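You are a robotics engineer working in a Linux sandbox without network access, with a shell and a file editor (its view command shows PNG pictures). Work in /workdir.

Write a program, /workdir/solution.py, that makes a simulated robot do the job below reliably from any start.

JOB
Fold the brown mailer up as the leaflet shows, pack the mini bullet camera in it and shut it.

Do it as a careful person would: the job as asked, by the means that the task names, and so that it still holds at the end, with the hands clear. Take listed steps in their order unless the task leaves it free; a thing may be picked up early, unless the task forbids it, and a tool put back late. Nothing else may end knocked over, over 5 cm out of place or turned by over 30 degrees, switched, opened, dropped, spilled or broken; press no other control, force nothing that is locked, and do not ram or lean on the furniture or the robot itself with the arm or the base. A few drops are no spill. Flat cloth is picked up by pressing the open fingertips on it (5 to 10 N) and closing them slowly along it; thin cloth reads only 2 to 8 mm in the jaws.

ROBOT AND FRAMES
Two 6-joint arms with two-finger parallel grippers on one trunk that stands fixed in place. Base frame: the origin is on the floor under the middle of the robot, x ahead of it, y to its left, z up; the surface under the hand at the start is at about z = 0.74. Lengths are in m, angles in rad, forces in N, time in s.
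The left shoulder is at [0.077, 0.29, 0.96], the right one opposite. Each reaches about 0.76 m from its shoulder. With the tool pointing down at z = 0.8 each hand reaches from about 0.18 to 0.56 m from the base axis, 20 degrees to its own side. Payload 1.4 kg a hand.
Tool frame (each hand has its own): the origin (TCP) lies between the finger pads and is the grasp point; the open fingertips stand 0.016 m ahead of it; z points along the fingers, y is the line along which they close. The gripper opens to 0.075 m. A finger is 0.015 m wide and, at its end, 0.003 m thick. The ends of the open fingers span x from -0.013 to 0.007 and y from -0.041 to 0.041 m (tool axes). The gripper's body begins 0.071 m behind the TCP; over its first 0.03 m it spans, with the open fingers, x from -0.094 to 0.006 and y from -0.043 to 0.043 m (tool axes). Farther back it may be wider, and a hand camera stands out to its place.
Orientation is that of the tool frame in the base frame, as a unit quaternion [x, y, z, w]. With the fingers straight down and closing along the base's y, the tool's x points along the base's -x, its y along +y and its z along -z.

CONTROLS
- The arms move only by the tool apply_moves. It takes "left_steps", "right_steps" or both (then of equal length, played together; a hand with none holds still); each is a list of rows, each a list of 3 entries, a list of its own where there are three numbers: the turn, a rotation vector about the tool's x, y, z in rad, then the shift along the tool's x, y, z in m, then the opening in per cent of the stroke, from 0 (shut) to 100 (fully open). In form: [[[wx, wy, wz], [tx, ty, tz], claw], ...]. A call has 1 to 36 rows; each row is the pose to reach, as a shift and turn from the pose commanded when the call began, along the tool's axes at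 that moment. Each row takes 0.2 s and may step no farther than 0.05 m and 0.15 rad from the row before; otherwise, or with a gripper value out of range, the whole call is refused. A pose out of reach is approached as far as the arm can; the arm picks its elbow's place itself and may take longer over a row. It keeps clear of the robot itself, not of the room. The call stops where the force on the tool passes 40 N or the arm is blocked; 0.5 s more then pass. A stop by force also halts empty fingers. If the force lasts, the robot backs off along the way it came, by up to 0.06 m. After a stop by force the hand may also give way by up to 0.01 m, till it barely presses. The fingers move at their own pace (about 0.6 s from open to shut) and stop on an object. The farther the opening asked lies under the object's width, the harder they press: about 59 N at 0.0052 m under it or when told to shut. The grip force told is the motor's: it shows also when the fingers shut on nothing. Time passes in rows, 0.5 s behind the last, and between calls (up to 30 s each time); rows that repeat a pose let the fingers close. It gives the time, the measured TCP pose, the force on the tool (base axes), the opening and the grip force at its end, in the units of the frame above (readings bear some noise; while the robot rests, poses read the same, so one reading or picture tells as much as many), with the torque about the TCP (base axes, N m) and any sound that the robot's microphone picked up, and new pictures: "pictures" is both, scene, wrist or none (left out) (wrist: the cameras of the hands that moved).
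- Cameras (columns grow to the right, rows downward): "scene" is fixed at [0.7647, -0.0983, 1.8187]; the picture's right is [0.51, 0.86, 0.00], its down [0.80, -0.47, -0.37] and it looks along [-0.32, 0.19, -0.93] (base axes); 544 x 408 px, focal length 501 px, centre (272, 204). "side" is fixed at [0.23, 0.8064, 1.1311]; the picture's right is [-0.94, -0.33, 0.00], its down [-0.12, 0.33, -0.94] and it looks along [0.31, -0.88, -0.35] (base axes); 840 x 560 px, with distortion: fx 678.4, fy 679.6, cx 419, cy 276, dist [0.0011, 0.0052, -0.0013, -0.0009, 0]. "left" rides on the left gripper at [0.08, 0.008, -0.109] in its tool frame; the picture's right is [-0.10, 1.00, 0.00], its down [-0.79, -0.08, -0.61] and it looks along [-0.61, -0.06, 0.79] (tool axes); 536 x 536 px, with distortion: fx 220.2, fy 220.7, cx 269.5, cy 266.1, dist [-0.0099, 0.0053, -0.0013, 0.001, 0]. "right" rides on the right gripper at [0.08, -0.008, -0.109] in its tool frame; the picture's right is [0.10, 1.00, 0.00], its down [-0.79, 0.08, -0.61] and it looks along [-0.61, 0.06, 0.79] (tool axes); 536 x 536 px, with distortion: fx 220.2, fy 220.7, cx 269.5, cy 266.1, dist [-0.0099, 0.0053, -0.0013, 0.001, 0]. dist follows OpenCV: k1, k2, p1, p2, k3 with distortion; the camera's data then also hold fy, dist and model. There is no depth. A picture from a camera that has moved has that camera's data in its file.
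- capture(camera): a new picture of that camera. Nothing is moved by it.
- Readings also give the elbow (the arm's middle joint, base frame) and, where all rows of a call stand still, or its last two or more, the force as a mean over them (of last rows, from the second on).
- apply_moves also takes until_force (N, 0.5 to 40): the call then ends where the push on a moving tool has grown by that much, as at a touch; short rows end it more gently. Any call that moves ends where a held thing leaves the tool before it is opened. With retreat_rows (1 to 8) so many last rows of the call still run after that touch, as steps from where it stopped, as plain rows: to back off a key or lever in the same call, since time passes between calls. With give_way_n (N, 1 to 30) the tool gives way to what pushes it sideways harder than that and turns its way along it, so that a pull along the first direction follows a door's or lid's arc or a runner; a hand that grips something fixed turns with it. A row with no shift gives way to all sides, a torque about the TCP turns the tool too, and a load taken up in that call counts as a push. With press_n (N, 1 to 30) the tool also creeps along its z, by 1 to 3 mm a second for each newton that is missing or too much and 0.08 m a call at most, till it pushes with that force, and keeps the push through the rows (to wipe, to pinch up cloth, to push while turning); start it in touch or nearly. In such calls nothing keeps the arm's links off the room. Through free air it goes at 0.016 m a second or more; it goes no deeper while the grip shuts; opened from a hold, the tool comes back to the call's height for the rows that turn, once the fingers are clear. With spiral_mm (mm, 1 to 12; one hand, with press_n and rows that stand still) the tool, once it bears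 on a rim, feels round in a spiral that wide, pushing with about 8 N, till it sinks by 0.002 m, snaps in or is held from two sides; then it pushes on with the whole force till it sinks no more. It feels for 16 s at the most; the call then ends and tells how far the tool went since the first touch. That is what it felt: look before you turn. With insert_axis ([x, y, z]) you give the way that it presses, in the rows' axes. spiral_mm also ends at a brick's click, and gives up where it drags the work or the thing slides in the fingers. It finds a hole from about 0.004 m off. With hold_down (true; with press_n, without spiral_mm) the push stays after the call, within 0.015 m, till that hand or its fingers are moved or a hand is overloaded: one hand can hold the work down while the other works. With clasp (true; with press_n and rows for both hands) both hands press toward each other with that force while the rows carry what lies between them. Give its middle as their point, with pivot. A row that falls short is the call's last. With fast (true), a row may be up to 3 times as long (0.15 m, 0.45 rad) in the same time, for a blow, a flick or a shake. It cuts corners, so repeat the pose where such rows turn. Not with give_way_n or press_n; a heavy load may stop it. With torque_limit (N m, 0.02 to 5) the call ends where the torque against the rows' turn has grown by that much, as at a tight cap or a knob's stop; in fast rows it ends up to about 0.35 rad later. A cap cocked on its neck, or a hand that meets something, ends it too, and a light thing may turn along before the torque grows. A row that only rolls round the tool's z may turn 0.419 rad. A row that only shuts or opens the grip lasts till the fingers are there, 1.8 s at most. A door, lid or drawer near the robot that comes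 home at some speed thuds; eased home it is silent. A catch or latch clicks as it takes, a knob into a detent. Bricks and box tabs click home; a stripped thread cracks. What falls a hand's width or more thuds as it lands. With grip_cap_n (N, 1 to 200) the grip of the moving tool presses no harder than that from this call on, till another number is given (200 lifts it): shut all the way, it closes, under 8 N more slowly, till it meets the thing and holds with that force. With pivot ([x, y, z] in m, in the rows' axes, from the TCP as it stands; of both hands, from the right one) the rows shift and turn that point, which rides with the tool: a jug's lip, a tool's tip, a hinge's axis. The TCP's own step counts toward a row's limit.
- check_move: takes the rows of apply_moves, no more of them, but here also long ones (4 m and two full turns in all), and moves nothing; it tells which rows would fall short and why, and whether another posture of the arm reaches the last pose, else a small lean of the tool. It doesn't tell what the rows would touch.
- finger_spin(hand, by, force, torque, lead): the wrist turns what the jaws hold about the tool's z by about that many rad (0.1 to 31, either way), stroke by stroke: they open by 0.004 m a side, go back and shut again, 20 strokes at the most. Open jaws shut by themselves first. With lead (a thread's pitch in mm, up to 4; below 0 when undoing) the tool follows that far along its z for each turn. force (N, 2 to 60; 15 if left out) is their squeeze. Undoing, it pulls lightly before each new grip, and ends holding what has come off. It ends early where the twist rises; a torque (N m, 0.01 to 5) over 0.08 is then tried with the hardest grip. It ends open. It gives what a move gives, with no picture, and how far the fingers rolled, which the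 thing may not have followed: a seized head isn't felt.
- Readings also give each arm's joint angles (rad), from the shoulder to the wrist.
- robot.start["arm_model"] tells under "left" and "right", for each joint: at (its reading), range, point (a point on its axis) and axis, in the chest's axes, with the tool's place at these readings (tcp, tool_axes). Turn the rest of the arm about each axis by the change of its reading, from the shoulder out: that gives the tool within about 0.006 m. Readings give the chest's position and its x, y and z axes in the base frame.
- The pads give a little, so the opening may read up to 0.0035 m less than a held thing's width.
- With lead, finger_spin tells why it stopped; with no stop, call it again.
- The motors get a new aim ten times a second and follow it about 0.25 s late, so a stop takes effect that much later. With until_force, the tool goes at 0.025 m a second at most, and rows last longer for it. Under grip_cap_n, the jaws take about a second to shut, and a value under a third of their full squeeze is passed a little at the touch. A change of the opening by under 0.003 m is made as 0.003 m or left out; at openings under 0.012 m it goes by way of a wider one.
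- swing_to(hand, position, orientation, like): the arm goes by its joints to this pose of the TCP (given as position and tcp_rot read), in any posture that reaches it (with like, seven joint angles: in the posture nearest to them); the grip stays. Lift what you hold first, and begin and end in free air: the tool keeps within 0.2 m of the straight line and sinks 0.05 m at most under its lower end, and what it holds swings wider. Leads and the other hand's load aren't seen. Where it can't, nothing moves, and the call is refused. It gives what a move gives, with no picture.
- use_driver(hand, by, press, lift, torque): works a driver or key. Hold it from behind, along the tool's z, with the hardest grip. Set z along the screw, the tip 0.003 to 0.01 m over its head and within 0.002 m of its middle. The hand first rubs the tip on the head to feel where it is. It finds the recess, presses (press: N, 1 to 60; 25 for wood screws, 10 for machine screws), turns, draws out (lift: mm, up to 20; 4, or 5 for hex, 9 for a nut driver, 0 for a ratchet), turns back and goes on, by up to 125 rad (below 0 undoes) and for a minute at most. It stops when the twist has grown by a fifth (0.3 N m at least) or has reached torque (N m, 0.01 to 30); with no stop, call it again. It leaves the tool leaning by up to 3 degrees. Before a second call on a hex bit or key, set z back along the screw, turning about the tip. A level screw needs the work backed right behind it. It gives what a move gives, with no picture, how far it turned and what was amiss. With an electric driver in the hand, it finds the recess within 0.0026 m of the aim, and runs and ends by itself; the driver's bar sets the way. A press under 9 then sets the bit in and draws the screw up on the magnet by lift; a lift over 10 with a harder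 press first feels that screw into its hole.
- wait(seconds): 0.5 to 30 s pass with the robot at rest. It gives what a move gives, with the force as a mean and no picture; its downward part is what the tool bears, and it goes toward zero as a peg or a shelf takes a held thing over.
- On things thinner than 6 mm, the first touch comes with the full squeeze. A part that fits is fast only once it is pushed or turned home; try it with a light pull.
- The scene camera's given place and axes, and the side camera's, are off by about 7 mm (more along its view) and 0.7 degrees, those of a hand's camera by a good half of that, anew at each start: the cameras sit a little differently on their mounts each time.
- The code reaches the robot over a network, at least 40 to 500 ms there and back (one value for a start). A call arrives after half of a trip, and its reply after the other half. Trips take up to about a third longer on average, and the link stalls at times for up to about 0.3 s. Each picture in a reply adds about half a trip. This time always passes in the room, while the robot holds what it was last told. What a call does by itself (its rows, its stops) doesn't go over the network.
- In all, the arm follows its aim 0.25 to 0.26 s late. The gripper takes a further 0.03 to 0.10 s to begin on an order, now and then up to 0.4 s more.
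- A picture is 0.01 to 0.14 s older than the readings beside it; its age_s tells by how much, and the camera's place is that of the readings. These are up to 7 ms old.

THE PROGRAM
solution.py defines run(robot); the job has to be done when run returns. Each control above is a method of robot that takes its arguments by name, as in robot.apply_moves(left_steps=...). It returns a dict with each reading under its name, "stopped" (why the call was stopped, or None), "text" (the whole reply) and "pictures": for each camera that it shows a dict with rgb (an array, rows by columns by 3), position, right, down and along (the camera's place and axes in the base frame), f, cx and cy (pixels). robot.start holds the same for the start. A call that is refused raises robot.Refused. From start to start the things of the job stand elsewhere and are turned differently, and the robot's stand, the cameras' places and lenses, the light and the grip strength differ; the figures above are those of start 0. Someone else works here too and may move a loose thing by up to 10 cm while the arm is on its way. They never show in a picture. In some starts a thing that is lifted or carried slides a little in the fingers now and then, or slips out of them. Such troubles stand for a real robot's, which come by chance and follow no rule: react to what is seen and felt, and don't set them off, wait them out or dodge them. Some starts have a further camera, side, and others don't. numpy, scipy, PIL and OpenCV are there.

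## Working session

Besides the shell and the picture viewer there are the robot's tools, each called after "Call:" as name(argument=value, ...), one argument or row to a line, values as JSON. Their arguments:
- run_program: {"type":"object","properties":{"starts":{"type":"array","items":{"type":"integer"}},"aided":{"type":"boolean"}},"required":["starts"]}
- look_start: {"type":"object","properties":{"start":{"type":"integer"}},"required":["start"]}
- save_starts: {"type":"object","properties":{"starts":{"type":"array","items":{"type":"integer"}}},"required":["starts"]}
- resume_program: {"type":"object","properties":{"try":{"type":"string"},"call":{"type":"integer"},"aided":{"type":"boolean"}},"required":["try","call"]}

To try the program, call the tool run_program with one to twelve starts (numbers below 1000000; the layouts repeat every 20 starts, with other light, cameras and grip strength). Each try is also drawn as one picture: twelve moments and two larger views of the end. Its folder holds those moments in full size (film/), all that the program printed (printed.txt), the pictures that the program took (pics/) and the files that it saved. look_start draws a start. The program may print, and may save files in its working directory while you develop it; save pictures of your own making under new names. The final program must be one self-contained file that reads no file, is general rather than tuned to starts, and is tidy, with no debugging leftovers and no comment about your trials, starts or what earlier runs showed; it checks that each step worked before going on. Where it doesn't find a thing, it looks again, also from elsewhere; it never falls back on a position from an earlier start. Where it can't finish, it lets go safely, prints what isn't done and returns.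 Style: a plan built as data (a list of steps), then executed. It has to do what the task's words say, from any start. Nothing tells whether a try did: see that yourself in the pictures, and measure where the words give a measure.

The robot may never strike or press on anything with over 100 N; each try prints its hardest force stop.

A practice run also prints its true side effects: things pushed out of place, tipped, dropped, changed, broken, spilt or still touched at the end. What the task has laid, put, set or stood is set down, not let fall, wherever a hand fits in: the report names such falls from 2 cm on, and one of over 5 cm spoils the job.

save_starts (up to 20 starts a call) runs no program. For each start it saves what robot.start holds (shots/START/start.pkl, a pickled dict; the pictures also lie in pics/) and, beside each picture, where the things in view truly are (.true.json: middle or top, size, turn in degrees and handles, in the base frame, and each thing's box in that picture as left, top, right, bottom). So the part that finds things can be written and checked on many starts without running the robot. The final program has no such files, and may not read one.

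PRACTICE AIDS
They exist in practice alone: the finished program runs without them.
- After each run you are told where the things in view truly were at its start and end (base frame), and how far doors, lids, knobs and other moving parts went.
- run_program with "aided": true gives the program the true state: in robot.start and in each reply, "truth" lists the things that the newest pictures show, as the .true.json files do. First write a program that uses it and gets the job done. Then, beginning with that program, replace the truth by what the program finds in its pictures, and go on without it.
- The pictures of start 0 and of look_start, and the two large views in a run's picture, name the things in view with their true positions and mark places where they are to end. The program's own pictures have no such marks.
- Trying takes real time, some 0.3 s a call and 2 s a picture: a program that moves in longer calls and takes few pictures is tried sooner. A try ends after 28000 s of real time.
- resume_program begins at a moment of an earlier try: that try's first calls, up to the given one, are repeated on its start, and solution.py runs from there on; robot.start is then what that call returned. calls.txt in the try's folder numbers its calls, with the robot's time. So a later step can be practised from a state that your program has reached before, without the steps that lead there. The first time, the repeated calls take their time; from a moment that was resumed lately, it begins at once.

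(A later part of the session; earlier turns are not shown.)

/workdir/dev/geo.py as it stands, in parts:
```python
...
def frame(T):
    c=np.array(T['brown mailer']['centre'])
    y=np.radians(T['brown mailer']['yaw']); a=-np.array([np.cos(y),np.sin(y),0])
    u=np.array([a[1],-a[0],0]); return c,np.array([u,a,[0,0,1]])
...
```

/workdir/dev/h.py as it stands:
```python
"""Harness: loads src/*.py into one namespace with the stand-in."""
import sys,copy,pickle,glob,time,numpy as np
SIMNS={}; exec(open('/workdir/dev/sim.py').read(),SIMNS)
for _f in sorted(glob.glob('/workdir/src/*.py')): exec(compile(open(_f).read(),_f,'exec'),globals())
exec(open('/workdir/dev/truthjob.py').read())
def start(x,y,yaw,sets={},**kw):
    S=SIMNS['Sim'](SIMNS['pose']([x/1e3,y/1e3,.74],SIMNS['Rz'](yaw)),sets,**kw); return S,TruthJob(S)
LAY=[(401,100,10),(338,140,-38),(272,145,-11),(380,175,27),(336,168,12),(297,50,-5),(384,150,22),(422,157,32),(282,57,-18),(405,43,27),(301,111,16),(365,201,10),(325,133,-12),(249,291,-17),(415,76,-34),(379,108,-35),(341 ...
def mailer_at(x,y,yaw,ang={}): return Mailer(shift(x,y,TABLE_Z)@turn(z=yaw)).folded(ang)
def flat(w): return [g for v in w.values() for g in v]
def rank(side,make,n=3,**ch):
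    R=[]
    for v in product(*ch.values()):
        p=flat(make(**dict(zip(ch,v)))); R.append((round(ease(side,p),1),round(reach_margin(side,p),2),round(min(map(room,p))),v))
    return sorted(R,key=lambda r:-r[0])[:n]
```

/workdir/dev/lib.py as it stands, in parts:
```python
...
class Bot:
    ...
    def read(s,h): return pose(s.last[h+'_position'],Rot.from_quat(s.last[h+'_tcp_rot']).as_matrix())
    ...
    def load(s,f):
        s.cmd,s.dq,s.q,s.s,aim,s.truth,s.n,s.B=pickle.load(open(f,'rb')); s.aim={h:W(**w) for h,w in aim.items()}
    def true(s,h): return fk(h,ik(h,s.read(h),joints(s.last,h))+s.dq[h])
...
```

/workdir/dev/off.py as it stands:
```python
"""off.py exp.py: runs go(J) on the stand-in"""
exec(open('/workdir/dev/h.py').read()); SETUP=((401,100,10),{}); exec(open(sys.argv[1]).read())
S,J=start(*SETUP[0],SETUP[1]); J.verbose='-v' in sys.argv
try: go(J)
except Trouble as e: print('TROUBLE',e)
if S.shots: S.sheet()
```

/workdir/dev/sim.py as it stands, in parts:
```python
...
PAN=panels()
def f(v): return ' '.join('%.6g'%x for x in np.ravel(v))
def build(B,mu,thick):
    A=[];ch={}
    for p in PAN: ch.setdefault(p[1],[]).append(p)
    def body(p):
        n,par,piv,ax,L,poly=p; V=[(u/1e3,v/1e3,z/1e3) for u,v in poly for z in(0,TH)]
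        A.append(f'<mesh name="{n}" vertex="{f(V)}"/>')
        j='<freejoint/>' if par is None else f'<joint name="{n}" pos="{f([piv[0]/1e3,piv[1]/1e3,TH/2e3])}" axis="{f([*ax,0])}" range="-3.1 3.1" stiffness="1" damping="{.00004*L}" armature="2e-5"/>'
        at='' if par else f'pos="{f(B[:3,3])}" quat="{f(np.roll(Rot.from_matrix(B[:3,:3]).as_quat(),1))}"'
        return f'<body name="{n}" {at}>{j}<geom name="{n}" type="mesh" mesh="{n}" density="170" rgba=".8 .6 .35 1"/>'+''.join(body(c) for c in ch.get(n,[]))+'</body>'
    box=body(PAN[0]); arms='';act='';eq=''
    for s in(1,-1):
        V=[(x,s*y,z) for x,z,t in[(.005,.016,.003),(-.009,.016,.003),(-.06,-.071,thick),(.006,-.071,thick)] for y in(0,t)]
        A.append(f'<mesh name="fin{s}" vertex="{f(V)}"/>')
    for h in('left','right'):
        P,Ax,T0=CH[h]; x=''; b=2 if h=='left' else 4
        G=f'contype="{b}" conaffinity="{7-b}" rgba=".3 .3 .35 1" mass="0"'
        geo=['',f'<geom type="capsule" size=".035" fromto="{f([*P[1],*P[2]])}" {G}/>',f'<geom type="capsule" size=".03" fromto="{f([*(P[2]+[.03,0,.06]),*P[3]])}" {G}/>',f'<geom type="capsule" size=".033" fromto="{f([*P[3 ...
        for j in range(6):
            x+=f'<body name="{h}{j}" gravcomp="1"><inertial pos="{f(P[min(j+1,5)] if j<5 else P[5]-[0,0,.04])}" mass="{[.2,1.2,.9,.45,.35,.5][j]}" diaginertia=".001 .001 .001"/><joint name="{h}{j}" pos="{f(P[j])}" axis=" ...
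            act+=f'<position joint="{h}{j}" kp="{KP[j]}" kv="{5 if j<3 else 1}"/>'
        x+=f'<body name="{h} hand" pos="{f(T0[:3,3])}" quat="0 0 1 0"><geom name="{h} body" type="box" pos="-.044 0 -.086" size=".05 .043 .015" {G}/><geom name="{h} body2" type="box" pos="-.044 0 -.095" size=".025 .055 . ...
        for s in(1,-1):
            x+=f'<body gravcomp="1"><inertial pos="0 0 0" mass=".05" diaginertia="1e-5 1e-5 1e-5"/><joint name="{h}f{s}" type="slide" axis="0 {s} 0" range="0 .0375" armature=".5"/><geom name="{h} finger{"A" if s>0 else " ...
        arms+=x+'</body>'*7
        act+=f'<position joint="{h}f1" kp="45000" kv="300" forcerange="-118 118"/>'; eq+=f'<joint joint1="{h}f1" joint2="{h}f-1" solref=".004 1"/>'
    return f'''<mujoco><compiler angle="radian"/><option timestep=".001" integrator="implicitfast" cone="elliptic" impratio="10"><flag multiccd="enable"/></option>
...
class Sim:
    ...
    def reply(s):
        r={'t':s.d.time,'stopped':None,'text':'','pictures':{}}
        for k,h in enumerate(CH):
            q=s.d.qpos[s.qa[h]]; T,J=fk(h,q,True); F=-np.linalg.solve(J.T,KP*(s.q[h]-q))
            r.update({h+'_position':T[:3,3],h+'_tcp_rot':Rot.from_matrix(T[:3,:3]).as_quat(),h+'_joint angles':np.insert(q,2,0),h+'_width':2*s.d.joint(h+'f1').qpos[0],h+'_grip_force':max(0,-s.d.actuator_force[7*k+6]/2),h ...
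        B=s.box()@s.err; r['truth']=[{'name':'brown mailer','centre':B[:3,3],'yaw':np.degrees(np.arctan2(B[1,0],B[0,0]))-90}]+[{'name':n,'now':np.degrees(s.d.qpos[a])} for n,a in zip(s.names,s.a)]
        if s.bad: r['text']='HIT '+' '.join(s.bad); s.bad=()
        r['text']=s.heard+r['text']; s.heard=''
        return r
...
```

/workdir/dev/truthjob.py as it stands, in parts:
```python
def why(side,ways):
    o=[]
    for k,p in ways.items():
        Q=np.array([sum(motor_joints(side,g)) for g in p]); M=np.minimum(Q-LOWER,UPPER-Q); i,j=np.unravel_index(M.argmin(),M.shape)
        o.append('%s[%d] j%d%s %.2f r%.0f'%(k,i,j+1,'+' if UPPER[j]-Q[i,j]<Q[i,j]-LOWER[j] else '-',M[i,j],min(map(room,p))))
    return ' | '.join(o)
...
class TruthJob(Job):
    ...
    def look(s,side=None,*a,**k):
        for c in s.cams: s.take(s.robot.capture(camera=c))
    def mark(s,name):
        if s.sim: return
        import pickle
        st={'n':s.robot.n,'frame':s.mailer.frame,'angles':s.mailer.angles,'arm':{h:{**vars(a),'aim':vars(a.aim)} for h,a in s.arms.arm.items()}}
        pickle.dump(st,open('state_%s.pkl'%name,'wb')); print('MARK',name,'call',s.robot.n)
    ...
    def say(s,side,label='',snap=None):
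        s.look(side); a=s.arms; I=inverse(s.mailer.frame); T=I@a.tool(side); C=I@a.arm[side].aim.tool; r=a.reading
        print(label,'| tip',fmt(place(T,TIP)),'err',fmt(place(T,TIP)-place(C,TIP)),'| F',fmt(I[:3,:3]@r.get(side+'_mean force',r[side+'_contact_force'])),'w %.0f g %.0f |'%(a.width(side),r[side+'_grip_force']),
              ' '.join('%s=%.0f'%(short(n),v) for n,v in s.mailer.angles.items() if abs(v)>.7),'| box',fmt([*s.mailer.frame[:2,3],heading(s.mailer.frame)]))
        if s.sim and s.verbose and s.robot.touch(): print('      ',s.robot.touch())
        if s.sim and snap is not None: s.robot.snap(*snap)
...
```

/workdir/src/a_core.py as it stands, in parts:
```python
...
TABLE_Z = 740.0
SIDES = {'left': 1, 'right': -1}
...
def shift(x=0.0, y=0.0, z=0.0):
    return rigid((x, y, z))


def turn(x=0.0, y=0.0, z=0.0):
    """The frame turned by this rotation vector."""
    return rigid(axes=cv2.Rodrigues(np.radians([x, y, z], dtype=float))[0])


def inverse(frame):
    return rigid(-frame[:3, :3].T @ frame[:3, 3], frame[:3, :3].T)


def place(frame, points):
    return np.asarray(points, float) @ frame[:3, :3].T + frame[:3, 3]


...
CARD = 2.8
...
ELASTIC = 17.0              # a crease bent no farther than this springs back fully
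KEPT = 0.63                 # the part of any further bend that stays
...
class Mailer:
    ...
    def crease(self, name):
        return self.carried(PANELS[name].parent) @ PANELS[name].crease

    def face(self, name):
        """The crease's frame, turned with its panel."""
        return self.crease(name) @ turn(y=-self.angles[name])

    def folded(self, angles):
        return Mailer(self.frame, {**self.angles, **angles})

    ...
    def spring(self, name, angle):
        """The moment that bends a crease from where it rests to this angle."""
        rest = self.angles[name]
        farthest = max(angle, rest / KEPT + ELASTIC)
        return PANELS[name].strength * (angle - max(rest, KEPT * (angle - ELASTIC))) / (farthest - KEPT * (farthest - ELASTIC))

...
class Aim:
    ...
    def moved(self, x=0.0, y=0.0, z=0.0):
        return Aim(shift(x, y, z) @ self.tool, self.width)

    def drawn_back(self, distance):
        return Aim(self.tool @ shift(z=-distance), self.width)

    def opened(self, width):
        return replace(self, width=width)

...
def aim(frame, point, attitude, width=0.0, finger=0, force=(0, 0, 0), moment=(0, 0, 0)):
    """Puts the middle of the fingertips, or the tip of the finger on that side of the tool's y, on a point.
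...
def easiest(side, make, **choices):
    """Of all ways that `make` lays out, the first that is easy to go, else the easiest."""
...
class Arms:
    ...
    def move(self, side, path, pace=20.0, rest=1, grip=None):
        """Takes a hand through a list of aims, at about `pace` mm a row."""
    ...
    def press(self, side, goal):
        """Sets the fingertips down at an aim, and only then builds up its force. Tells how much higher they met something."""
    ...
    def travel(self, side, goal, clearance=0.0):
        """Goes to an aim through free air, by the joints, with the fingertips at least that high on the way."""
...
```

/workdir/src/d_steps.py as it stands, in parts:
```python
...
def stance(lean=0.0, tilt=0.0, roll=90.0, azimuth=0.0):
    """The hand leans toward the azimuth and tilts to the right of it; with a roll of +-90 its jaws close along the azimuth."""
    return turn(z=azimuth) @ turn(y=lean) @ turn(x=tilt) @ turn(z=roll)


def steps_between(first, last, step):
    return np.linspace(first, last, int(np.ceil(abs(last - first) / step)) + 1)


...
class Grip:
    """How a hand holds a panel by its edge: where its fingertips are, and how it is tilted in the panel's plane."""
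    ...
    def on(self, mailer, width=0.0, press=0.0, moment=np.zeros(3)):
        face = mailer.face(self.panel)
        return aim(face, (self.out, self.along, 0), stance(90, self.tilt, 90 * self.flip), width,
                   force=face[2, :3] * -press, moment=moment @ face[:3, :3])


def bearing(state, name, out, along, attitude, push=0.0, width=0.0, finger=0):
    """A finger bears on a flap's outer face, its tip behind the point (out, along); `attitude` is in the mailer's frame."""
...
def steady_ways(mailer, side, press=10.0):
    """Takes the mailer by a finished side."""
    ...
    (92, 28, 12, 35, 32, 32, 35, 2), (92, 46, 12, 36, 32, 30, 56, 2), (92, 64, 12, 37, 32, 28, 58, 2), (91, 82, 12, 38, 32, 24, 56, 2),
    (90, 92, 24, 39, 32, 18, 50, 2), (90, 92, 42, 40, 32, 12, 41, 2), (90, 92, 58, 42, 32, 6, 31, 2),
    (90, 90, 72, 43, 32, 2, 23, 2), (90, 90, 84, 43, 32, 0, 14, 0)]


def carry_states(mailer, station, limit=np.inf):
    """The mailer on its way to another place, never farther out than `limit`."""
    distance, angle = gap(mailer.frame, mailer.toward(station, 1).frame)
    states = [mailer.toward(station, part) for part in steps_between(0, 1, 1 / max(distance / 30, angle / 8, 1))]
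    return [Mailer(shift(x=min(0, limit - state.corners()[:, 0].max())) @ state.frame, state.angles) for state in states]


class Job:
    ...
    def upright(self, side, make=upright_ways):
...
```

View /workdir/start0/pics/000_scene.png

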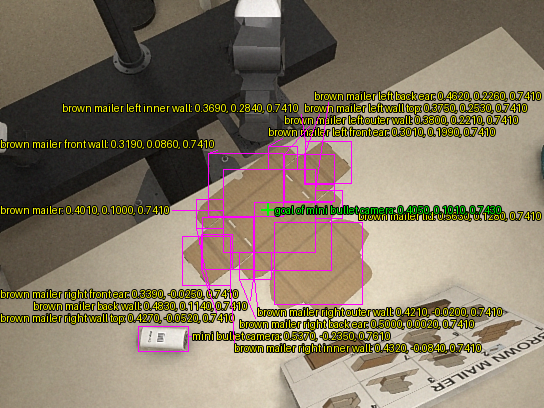

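View /workdir/dev/leaf.png

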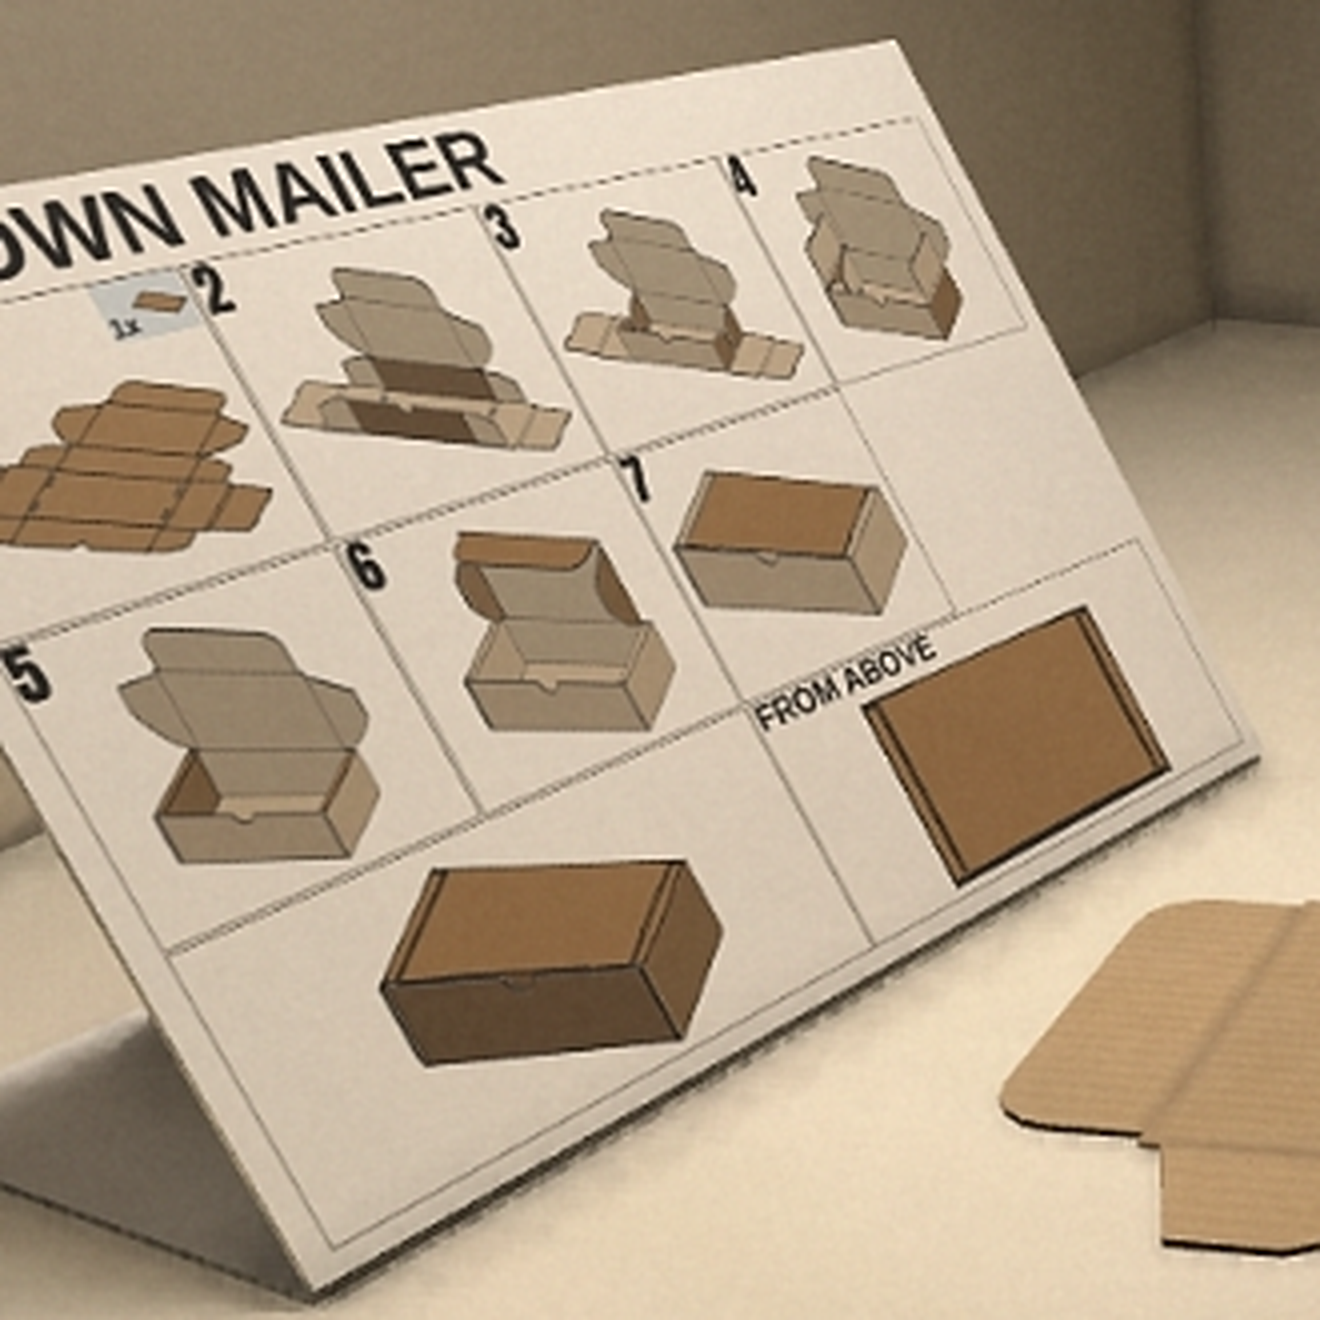

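```bash
cd /workdir; cat dev/x11.py dev/x12.py; tail -25 runs/050_start0/printed.txt | cut -c1-260; ls runs/050_start0; python3 - <<'E'
import json
j=json.load(open('/workdir/shots/0/pics/'+sorted(__import__('os').listdir('/workdir/shots/0/pics'))[0]));print(list(j)[:10] if isinstance(j,dict) else j[:2])
import glob
for f in sorted(glob.glob('/workdir/shots/0/pics/*')): print(f)
for t in json.load(open(glob.glob('/workdir/shots/0/pics/*scene.true.json')[0])): 
    if 'camera' in t['name'] or 'mailer' not in t['name']: print(t)
E
```

```text
def go(J):
    A=J.arms; J.look()
    def at(F,u=0): return aim(J.mailer.frame,(u,82,63),stance(-26,0,90),force=(0,0,-F))
    A.travel('left',at(0).moved(z=25)); 
    h=A.press('left',at(5)); J.say('left','on %.1f'%h)
    for F in (15,25,35):
        A.move('left',[replace(at(F),tool=shift(z=h)@at(F).tool)],pace=4); J.say('left','down',None)
    A.move('left',[at(0),at(0).moved(z=40)]); J.say('left','free')
    e=aim(J.mailer.frame,(-22,55,28),stance(-30,0,90),40)
    A.move('left',[e.moved(z=55),e]); J.robot.capture(camera='left'); J.say('left','eye')
    A.move('left',[e.moved(z=55)])
SETUP=((421,9,-9),{'back wall':90})
def go(J):
    A=J.arms; side='left'; s=1
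    was={h:A.arm[h].aim for h in SIDES}
    for h in SIDES: A.arm[h].rest_at(A.reading)
    A.move('right',[was['right']]); J.say('right','held'); J.say(side,'now')
    a=aim(J.mailer.frame,(-4,84,16),stance(-32,0,0),14,-s)
    A.move(side,[a.opened(0)],rest=4,grip=200); J.say(side,'shut')
    A.move(side,[a.opened(17)],rest=2); J.say(side,'open')
    A.move(side,[a.opened(34)],rest=2); J.say(side,'open')
    A.move(side,[a.opened(34).drawn_back(70)]); J.say(side,'free'); J.mark('clicked')
above[0] j3+ 0.89 r55 | reach[0] j3+ 0.97 r62 | shut[0] j3+ 0.97 r62 | rise[0] j3+ 0.94 r62 | tip[0] j3+ 0.89 r58 | level[0] j3+ 0.94 r62 | ease[0] j3+ 0.94 r62 | open[0] j3+ 0.97 r62 | leave[0] j3+ 0.88 r52
shut | tip -5 89 21 err -1 0 -1 | F -2 0 1 w 9 g 59 | fw=88 bw=90 l=-1 lfe=90 lbe=90 low=90 lwt=95 liw=86 llw=-8 rfe=86 | box 421 10 -10
upright | tip -7 89 20 err -3 0 -2 | F -2 0 8 w 9 g 60 | fw=88 bw=90 l=-1 lfe=90 lbe=90 low=90 lwt=95 liw=86 llw=-8 rfe=86 | box 421 10 -10
above[0] j5- 0.81 r67 | reach[0] j5- 0.81 r51 | sweep[7] j3+ 0.70 r57 | squeeze[0] j3+ 0.87 r54 | open[0] j3+ 1.01 r54 | leave[0] j3+ 0.98 r17
under | tip -11 -197 15 err -3 -1 -1 | F 2 -1 -1 w 0 g 45 | fw=88 bw=90 l=-1 lfe=90 lbe=90 low=90 lwt=94 liw=86 llw=-8 rfe=86 rbe=85 | box 421 11 -10
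level | tip -10 -196 15 err -3 -1 -1 | F 1 -1 -2 w 0 g 46 | fw=88 bw=90 l=-1 lfe=90 lbe=90 low=90 lwt=94 liw=86 llw=-8 rfe=86 rbe=85 row=12 rwt=6 riw=5 | box 420 10 -10
eased | tip -9 -85 95 err -3 0 -2 | F 0 -2 2 w 10 g 0 | fw=88 bw=90 l=-1 lfe=90 lbe=90 low=90 lwt=94 liw=86 llw=-8 rfe=90 rbe=90 row=90 rwt=11 riw=9 | box 420 10 -10
roll | tip -5 -76 60 err -5 0 -4 | F -2 -3 3 w 59 g 0 | fw=88 bw=90 l=-1 lfe=90 lbe=90 low=90 lwt=94 liw=86 llw=-8 rfe=90 rbe=90 row=90 rwt=64 riw=12 | box 420 11 -10
roll | tip -3 -75 39 err 0 -1 -1 | F -1 -2 2 w 50 g 1 | fw=88 bw=90 l=-1 lfe=90 lbe=90 low=90 lwt=94 liw=86 llw=-8 rfe=89 rbe=89 row=89 rwt=98 riw=14 | box 420 11 -10
roll | tip -2 -83 25 err 4 -4 2 | F -1 -1 2 w 29 g 0 | fw=88 bw=90 l=-1 lfe=90 lbe=90 low=90 lwt=94 liw=86 llw=-8 rfe=89 rbe=89 row=89 rwt=98 riw=51 | box 420 11 -10
roll | tip -4 -86 24 err 4 2 7 | F -2 -5 5 w 17 g 32 | fw=88 bw=90 l=-1 lfe=90 lbe=90 low=90 lwt=94 liw=86 llw=-8 rfe=90 rbe=90 row=90 rwt=78 riw=89 | box 421 11 -10
squeezed | tip -3 -90 24 err 5 -1 7 | F 0 -3 4 w 9 g 59 | fw=87 bw=90 l=-1 lfe=90 lbe=90 low=90 lwt=94 liw=86 llw=-8 rfe=90 rbe=90 row=90 rwt=75 riw=105 | box 421 12 -10
free | tip -45 -88 73 err 0 1 -3 | F 2 2 -1 w 34 g 0 | fw=87 bw=89 l=-1 lfe=90 lbe=90 low=90 lwt=94 liw=86 llw=-8 rfe=90 rbe=90 row=90 rwt=78 riw=101 | box 421 12 -10
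MARK both call 368
calls.txt
film
film.png
log.pkl
pics
printed.txt
solution.py
state_both.pkl
['position', 'right', 'down', 'along', 'f', 'cx', 'cy', 'fy', 'dist', 'model']
/workdir/shots/0/pics/000_left.json
/workdir/shots/0/pics/000_left.png
/workdir/shots/0/pics/000_left.true.json
/workdir/shots/0/pics/000_right.json
/workdir/shots/0/pics/000_right.png
/workdir/shots/0/pics/000_right.true.json
/workdir/shots/0/pics/000_scene.json
/workdir/shots/0/pics/000_scene.png
/workdir/shots/0/pics/000_scene.true.json
/workdir/shots/0/pics/000_side.json
/workdir/shots/0/pics/000_side.png
/workdir/shots/0/pics/000_side.true.jsonTraceback (most recent call last):
  File "<stdin>", line 6, in <module>
TypeError: string indices must be integers, not 'str'
```

```bash
cd /workdir; python3 - <<'E'
import json,glob,cv2,numpy as np
j=json.load(open('/workdir/shots/0/pics/000_scene.true.json')); print(list(j))
O=[]
for n in range(20):
    for cam in('right','side'):
        try: j=json.load(open(f'shots/{n}/pics/000_{cam}.true.json'))
        except: continue
        T=[v for v in j.values() if isinstance(v,list)][0]
        for t in T:
            if 'camera' in t['name']:
                if n==0 and cam=='right': print(t)
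                b=[v for k,v in t.items() if 'box' in k][0]; c=((b[0]+b[2])/2,(b[1]+b[3])/2); z=3
                im=cv2.imread(f'shots/{n}/pics/000_{cam}.png')
                o=cv2.warpAffine(im,np.array([[z,0,110-c[0]*z],[0,z,90-c[1]*z]]),(220,180),flags=cv2.INTER_CUBIC); cv2.putText(o,f'{n}{cam}',(2,12),0,.4,(0,0,255)); O.append(o)
O=O[:24]; O+=[O[0]*0]*(-len(O)%6)
cv2.imwrite('dev/m.png',np.vstack([np.hstack(O[i:i+6]) for i in range(0,len(O),6)]))
E
```

```text
['time_s', 'things']
{'name': 'mini bullet camera', 'centre': [0.537, -0.235, 0.761], 'size': [0.042, 0.092, 0.042], 'yaw': 145.0, 'tilt': 0, 'foot_top_z': [0.74, 0.782], 'box': [377, 271, 423, 312]}Traceback (most recent call last):
  File "<stdin>", line 12, in <module>
IndexError: list index out of range
```

View /workdir/dev/m.png

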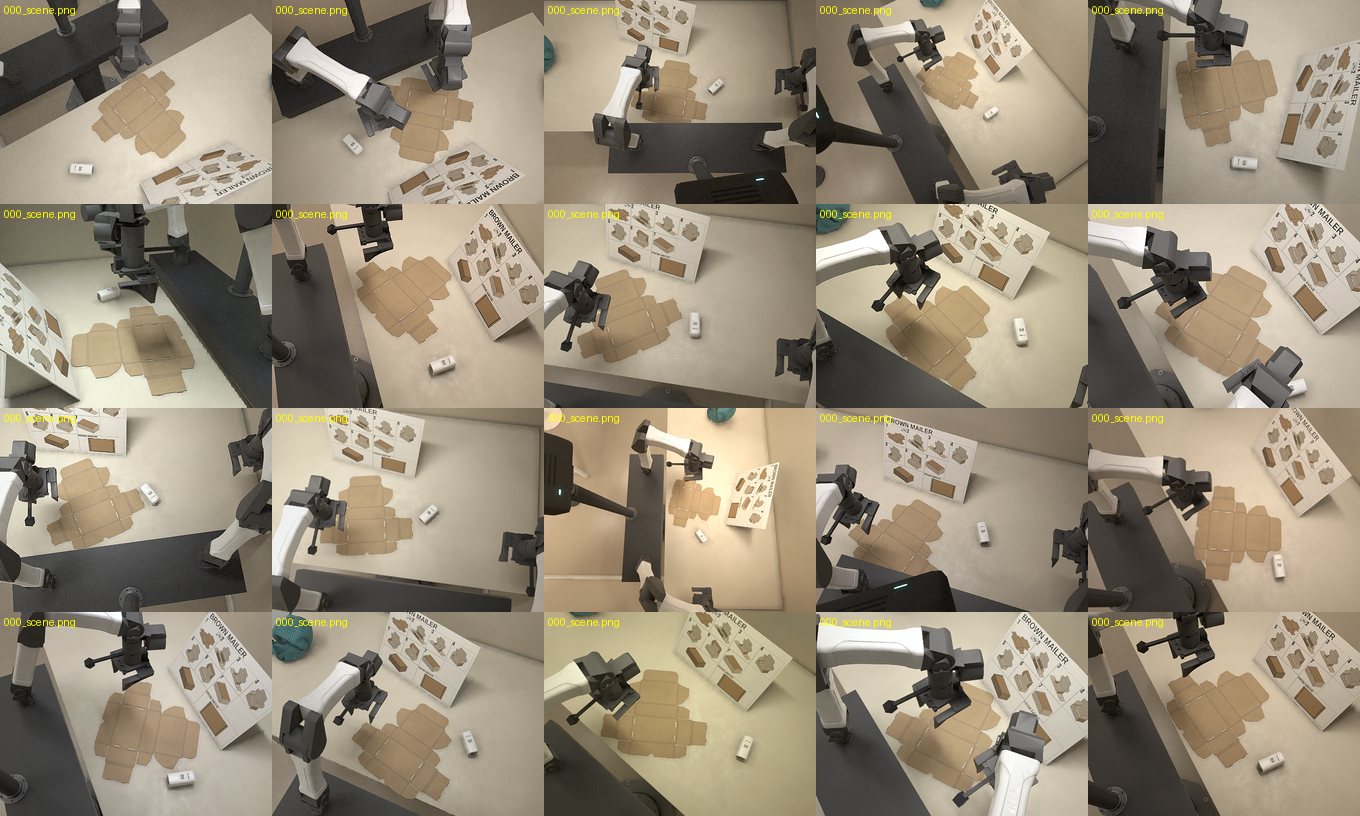

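```bash
cd /workdir; python3 - <<'E'
import json,glob,cv2,numpy as np
O=[]
for n in range(20):
    for cam in('right','side'):
        try: T=json.load(open(f'shots/{n}/pics/000_{cam}.true.json'))['things']
        except: continue
        for t in T or []:
            if 'camera' in t['name'] and 'box' in t:
                b=t['box']; c=((b[0]+b[2])/2,(b[1]+b[3])/2); z=3
                im=cv2.imread(f'shots/{n}/pics/000_{cam}.png')
                o=cv2.warpAffine(im,np.array([[z,0,100-c[0]*z],[0,z,80-c[1]*z]]),(200,160),flags=cv2.INTER_CUBIC); cv2.putText(o,f'{n}{cam}',(2,12),0,.4,(0,0,255)); O.append(o)
O=O[:18]; O+=[O[0]*0]*(-len(O)%6)
cv2.imwrite('dev/m.png',np.vstack([np.hstack(O[i:i+6]) for i in range(0,len(O),6)]))
E
```

```text
(no output)
```

View /workdir/dev/m.png

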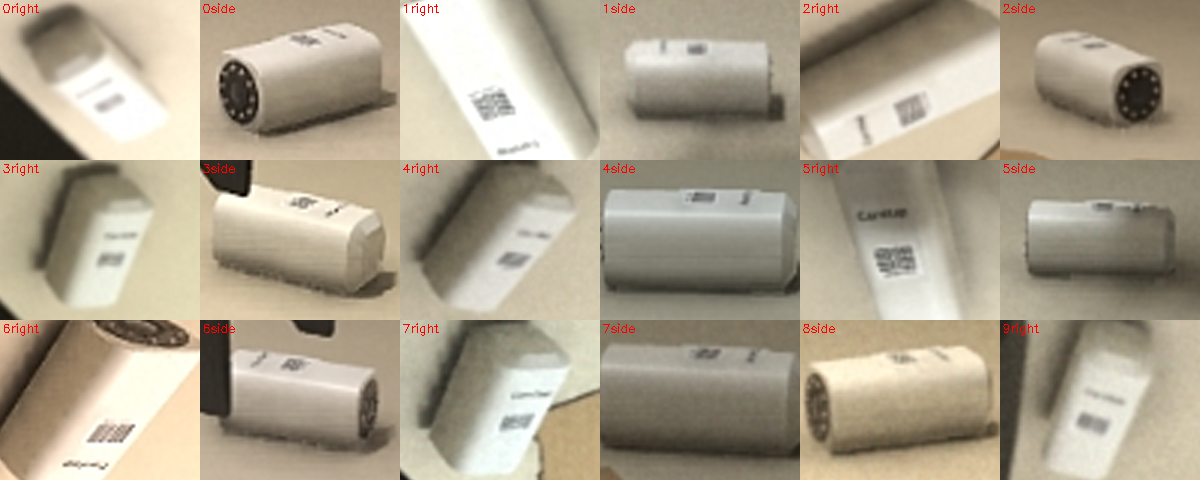

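```bash
cd /workdir
python3 - <<'E'
import re
s=open('dev/sim.py').read()
s=s.replace("def build(B,mu,thick):","ITEM=[.43,-.43,0]\ndef build(B,mu,thick):")
s=s.replace("    box=body(PAN[0]); arms=''","""    V=[(a*x,y,b*z) for y in(-.046,.046) for a in(1,-1) for b in(1,-1) for x,z in((.021,.009),(.0175,.0175),(.009,.021))]; A.append(f'<mesh name="item" vertex="{f(V)}"/>')
    item=f'<body name="item" pos="{ITEM[0]} {ITEM[1]} .7645" euler="0 0 {np.radians(ITEM[2])}"><freejoint/><geom name="item" type="mesh" mesh="item" mass=".09" rgba="1 1 1 1"/></body>'
    box=body(PAN[0])+item; arms=''""")
s=s.replace("        if s.bad: r['text']","        b=s.d.body('item'); r['truth'].append({'name':'mini bullet camera','centre':b.xpos.copy(),'yaw':np.degrees(np.arctan2(b.xmat[3],b.xmat[0])),'tilt':np.degrees(np.arccos(min(1,b.xmat[8])))})\n        if s.bad: r['text']")
open('dev/sim.py','w').write(s)
s=open('src/d_steps.py').read()
s=s.replace("""(90, 92, 24, 39, 32, 18, 50, 2), (90, 92, 42, 40, 32, 12, 41, 2), (90, 92, 58, 42, 32, 6, 31, 2),
    (90, 90, 72, 43, 32, 2, 23, 2), (90, 90, 84, 43, 32, 0, 14, 0)]""","""(90, 92, 24, 40, 32, 18, 50, 2), (90, 92, 42, 44, 32, 12, 42, 2), (90, 92, 58, 49, 32, 6, 33, 2),
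    (90, 90, 70, 51, 32, 2, 26, 2), (90, 90, 84, 50, 32, 0, 14, 0)]""")
s=s.replace('''def carry_states(''','''def seat_ways(mailer, side, press):
    """Presses on a rolled side's inner edge, which drives its tabs into the floor's slots."""
    goal = aim(mailer.frame, (0, SIDES[side] * 84, 63), stance(-26, 0, 90), force=(0, 0, -press))
    return {'above': [goal.moved(z=30)], 'land': [goal], 'leave': [goal.moved(), goal.moved(z=30).drawn_back(20)]}


ITEM = np.array([42.0, 92.0, 42.0])


def item_ways(frame, tilt, flip, lean=0.0, opening=68.0):
    """Takes or leaves the camera, which lies along the frame's y; the hand tilts along it."""
    def at(width, up=0.0):
        attitude = stance(lean, tilt, 90 * flip)
        return aim(frame, place(attitude, (0, 0, -12)) + (0, 0, ITEM[2] / 2 + up), attitude, width)

    return {'above': [at(opening, 75)], 'reach': [at(opening)], 'shut': [at(0)], 'lifted': [at(0, 85)]}


def wing_ways(mailer, side, height=48.0, tilt=42.0):
    """Sweeps a wing round with one finger while the other opens behind the lid, and squeezes it flat."""
    name, s = f'{side} lid wing', SIDES[side]
    lid = mailer.angles['back wall'] + mailer.angles['lid'] - 90

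    def at(angle, width, push=True):
        force = push * max(mailer.spring(name, angle), 0) / 33
        return bearing(mailer.folded({name: angle}), name, 33, s * (50 - height), stance(-lid, -s * tilt, -90 * s), force, width, -s)

    def width(angle):
        return np.interp(angle, (20, 70, 110, 130, 150, 166), (0, 54, 54, 42, 27, 11))

    first = at(mailer.angles[name], width(mailer.angles[name]))
    behind = first.moved(*-16 * mailer.face(name)[:3, 2])
    last = at(105, 56, False)
    return {'above': [behind.drawn_back(60)], 'reach': [behind, first],
            'sweep': [at(angle, width(angle)) for angle in steps_between(mailer.angles[name], 135, 10)[1:]],
            'squeeze': [at(angle, width(angle), False) for angle in (150, 166)],
            'leave': [at(135, 44, False), last, last.drawn_back(75)]}


def tuck_ways(mailer, most=112.0, lid=30.0, along=20.0, tilt=0.0, flip=1):
    """Takes the tuck flap by its edge and bends it forward; the lid comes a little way with it."""
    name = 'tuck flap'
    grip = Grip('left', name, 28, along, tilt, flip)

    def at(angle, lean, width=0.0, bend=True):
        state = mailer.folded({name: angle, 'lid': lean})
        return grip.on(state, width, moment=-state.crease(name)[:3, 1] * mailer.spring(name, angle) * bend)

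    angles = steps_between(mailer.angles[name], most, 8)
    lids = np.linspace(mailer.angles['lid'], lid, len(angles))
    reach, last = at(angles[0], lids[0], 44, False), at(KEPT * (most - ELASTIC), lid, 40, False)
    return {'above': [reach.drawn_back(45)], 'reach': [reach], 'shut': [at(angles[0], lids[0])],
            'bend': [at(*pair) for pair in zip(angles, lids)], 'ease': [last.opened(0)], 'open': [last], 'leave': [last.drawn_back(45)]}


def carry_states(''')
open('src/d_steps.py','w').write(s)
E
cat > dev/x14.py <<'E'
BOX={'front wall':88,'back wall':90,'left front ear':89,'right front ear':89,'left back ear':89,'right back ear':89,'left outer wall':90,'left wall top':90,'left inner wall':90,'right outer wall':90,'right wall top':90,'right inner wall':90}
SETUP=((421,12,-10),BOX)
def item_frame(J): return shift(*np.multiply(J.item['centre'][:2],1000),TABLE_Z)@turn(z=J.item['yaw'])
def seat(J,side):
    A=J.arms; n=A.clicks; w=seat_ways(J.mailer,side,8)
    A.travel(side,*w['above'],90); h=A.press(side,*w['land']); J.say(side,'on %.1f'%h)
    for F in(18,27,36):
        g=seat_ways(J.mailer,side,F)['land'][0]; A.move(side,[replace(g,tool=shift(z=h)@g.tool)],rest=2); J.say(side,'F%d'%F)
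        if A.clicks>=n+2: break
    A.move(side,w['leave']); J.say(side,'free')
def pack(J):
    A=J.arms; side='right'; F=item_frame(J)
    A.move('left',[steady_ways(m,'left')['rise'][0] for m in carry_states(J.mailer,np.array((420,0,-28.)))]); J.say('left','turned')
    w=steady_ways(J.mailer,'left'); A.move('left',w['open']+w['leave']); A.travel('left',w['leave'][0].moved(0,130,40)); J.look()
    w=easiest(side,lambda half:item_ways(F@turn(z=half),TILT,-1),half=(0,180)); print(why(side,w))
    A.travel(side,*w['above'],120); A.move(side,w['reach'],pace=15); A.move(side,w['shut'],pace=100,rest=4,grip=20); J.say(side,'shut')
    A.move(side,w['lifted']); J.say(side,'lifted'); print(J.item)
    w=item_ways(J.mailer.frame@shift(0,0,CARD),TILT,-1,-6,58); print(why(side,w))
    A.travel(side,*w['lifted'],100); A.move(side,w['shut'],pace=12); J.say(side,'down',(200,30,(0,0,90),.5)); print(J.item)
    A.move(side,w['reach'],rest=3); A.move(side,w['above']); A.travel(side,w['above'][0].moved(-60,-150,30)); J.say(side,'out'); print(place(inverse(J.mailer.frame),np.multiply(J.item['centre'],1000)),J.item)
TILT=28
def go(J):
    J.look()
    if J.sim: J.upright('left',steady_ways)
    seat(J,'right'); J.mark('seated')
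    pack(J); J.mark('packed')
E
python3 dev/off.py dev/x14.py 2>&1 | cut -c1-250
```

```text
above[0] j3+ 0.88 r55 | reach[0] j3+ 0.96 r62 | shut[0] j3+ 0.96 r62 | rise[0] j3+ 0.93 r62 | tip[0] j3+ 0.88 r58 | level[0] j3+ 0.93 r62 | ease[0] j3+ 0.93 r62 | open[0] j3+ 0.96 r62 | leave[0] j3+ 0.87 r52
shut | tip -4 90 22 err 0 0 0 | F -6 2 3 w 9 g 59 | fw=88 bw=90 lfe=89 lbe=89 low=90 lwt=90 liw=90 rfe=89 rbe=89 row=90 rwt=90 riw=90 | box 421 12 -10
upright | tip -4 90 22 err 1 0 -0 | F -5 1 13 w 9 g 59 | fw=88 bw=90 lfe=89 lbe=89 low=90 lwt=90 liw=90 rfe=89 rbe=89 row=90 rwt=90 riw=90 | box 421 12 -10
   !! HIT left wristmotor/right wristmotor
   !! HIT left wristmotor/right wristmotor
   !! HIT left wristmotor/right wristmotor
   !! HIT left wristmotor/right wristmotor
on 1.1 | tip -6 -90 62 err -5 -3 -2 | F -3 -7 5 w -3 g 35 | fw=88 bw=90 lfe=89 lbe=89 low=89 lwt=90 liw=90 rfe=89 rbe=89 row=90 rwt=90 riw=90 | box 423 15 -11
   !! HIT left wristmotor/right wristmotor
F18 | tip -7 -91 61 err -9 -6 -3 | F -6 -15 20 w -3 g 34 | fw=89 bw=90 lfe=89 lbe=89 low=89 lwt=90 liw=90 rfe=89 rbe=89 row=90 rwt=90 riw=90 | box 422 16 -12
   !! HIT left wristmotor/right wristmotor
F27 | tip -7 -91 61 err -8 -6 -3 | F -4 -12 30 w -3 g 33 | fw=88 bw=90 lfe=89 lbe=89 low=89 lwt=90 liw=90 rfe=89 rbe=89 row=90 rwt=91 riw=90 | box 422 17 -12
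   !! HIT left wristmotor/right wristmotor
F36 | tip -7 -91 61 err -7 -7 -3 | F -3 -13 39 w -3 g 32 | fw=88 bw=90 lfe=89 lbe=89 low=89 lwt=90 liw=90 rfe=89 rbe=89 row=89 rwt=91 riw=90 | box 422 17 -12
   !! HIT left wristmotor/right wristmotor
free | tip -11 -89 112 err 0 0 1 | F 1 -1 -3 w -3 g 36 | fw=89 bw=90 lfe=90 lbe=90 low=90 lwt=90 liw=90 rfe=89 rbe=89 row=90 rwt=90 riw=90 | box 423 16 -10
turned | tip -6 90 18 err -11 12 -4 | F -8 2 14 w 9 g 59 | fw=89 bw=90 lfe=90 lbe=90 low=91 lwt=91 liw=90 rfe=89 rbe=89 row=90 rwt=90 riw=90 | box 420 13 -26
above[0] j4+ 0.26 r119 | reach[0] j4+ 0.45 r44 | shut[0] j4+ 0.45 r44 | lifted[0] j4+ 0.23 r129
   !! HIT right body/tuck flap
shut | tip 160 -399 9 err 0 -1 -1 | F 1 -1 2 w 42 g 20 | fw=88 bw=89 lfe=89 lbe=89 low=90 lwt=90 liw=90 rfe=89 rbe=89 row=90 rwt=90 riw=90 | box 421 5 -21
lifted | tip 162 -400 95 err 2 -2 -0 | F -2 1 -3 w 42 g 20 | fw=88 bw=89 lfe=89 lbe=89 low=90 lwt=90 liw=90 rfe=89 rbe=89 row=90 rwt=90 riw=90 | box 421 5 -21
{'name': 'mini bullet camera', 'centre': array([ 0.4309, -0.4311,  0.8466]), 'yaw': np.float64(-0.31715755542631735), 'tilt': np.float64(0.5640985695511719)}
above[0] j6+ -0.48 r117 | reach[0] j6+ -0.48 r42 | shut[0] j6+ -0.48 r42 | lifted[0] j6+ -0.48 r127
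TROUBLE the right arm cannot reach
```

```bash
cd /workdir; sed -i "s/stance(-26, 0, 90), force=(0, 0, -press))/stance(-26, 0, -90 * SIDES[side]), force=(0, 0, -press))/; s/(0, SIDES\[side\] \* 84, 63)/(0, SIDES[side] * 85, 63)/" src/d_steps.py
sed -i "s/TILT,-1/TILT,1/g; s/A.move(side,w\['leave'\]); J.say(side,'free')/A.move(side,w['leave']+[w['leave'][-1].moved(-20,SIDES[side]*120,0)]); J.say(side,'free')/" dev/x14.py
python3 dev/off.py dev/x14.py 2>&1 | cut -c1-250 | sed 's/fw=.*| box/| box/'
```

```text
above[0] j3+ 0.88 r55 | reach[0] j3+ 0.96 r62 | shut[0] j3+ 0.96 r62 | rise[0] j3+ 0.93 r62 | tip[0] j3+ 0.88 r58 | level[0] j3+ 0.93 r62 | ease[0] j3+ 0.93 r62 | open[0] j3+ 0.96 r62 | leave[0] j3+ 0.87 r52
shut | tip -4 90 22 err 0 0 0 | F -6 2 3 w 9 g 59 | | box 421 12 -10
upright | tip -4 90 22 err 1 0 -0 | F -5 1 13 w 9 g 59 | | box 421 12 -10
   !! HIT left wristmotor/right wristmotor
   !! HIT left wristmotor/right wristmotor
   !! HIT left wristmotor/right wristmotor
   !! HIT left wristmotor/right wristmotor
on -1.1 | tip -4 -90 62 err -4 -2 -0 | F -2 -6 6 w -3 g 35 | | box 422 15 -11
   !! HIT left wristmotor/right wristmotor
F18 | tip -4 -91 61 err -6 -4 -1 | F -5 -13 21 w -3 g 34 | | box 422 16 -12
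   !! HIT left wristmotor/right wristmotor
F27 | tip -5 -91 61 err -6 -5 -1 | F -3 -12 30 w -3 g 33 | | box 421 17 -12
   !! HIT left wristmotor/right wristmotor
F36 | tip -5 -91 61 err -5 -5 -1 | F -4 -13 39 w -3 g 32 | | box 421 17 -12
   !! HIT left wristmotor/right wristmotor
free | tip -10 -213 111 err 0 0 -0 | F 3 6 -0 w -3 g 36 | | box 423 17 -10
turned | tip -6 90 18 err -10 11 -4 | F -8 2 14 w 9 g 59 | | box 420 12 -26
above[0] j6+ 0.75 r136 | reach[0] j6+ 0.75 r61 | shut[0] j6+ 0.75 r61 | lifted[0] j6+ 0.75 r146
shut | tip 204 -399 9 err 0 -1 -1 | F 1 1 3 w 42 g 20 | | box 420 12 -26
lifted | tip 203 -400 95 err -1 -1 -1 | F -1 0 -4 w 42 g 20 | | box 420 12 -26
{'name': 'mini bullet camera', 'centre': array([ 0.4288, -0.43  ,  0.8462]), 'yaw': np.float64(-0.14739779084271584), 'tilt': np.float64(0.16660010417516566)}
above[0] j4+ 1.13 r136 | reach[0] j3+ 1.31 r61 | shut[0] j3+ 1.31 r61 | lifted[0] j4+ 1.10 r146
   !! HIT right body2/tuck flap
   !! HIT right body2/tuck flap right body2/lid
down | tip 85 11 11 err -1 -3 -3 | F 1 1 3 w 42 g 20 | | box 345 55 -35
{'name': 'mini bullet camera', 'centre': array([0.4174, 0.0105, 0.7621]), 'yaw': np.float64(154.26714939569456), 'tilt': np.float64(5.721265195809224)}
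   !! HIT right body2/lid
   !! HIT right body2/tuck flap right body2/lid
out | tip 123 -146 118 err 0 0 0 | F 2 6 0 w 58 g 0 | | box 344 57 -34
[88.6324  3.6768 20.9984] {'name': 'mini bullet camera', 'centre': array([0.4192, 0.0096, 0.761 ]), 'yaw': np.float64(154.21727025472242), 'tilt': np.float64(0.0001264939924116405)}
```

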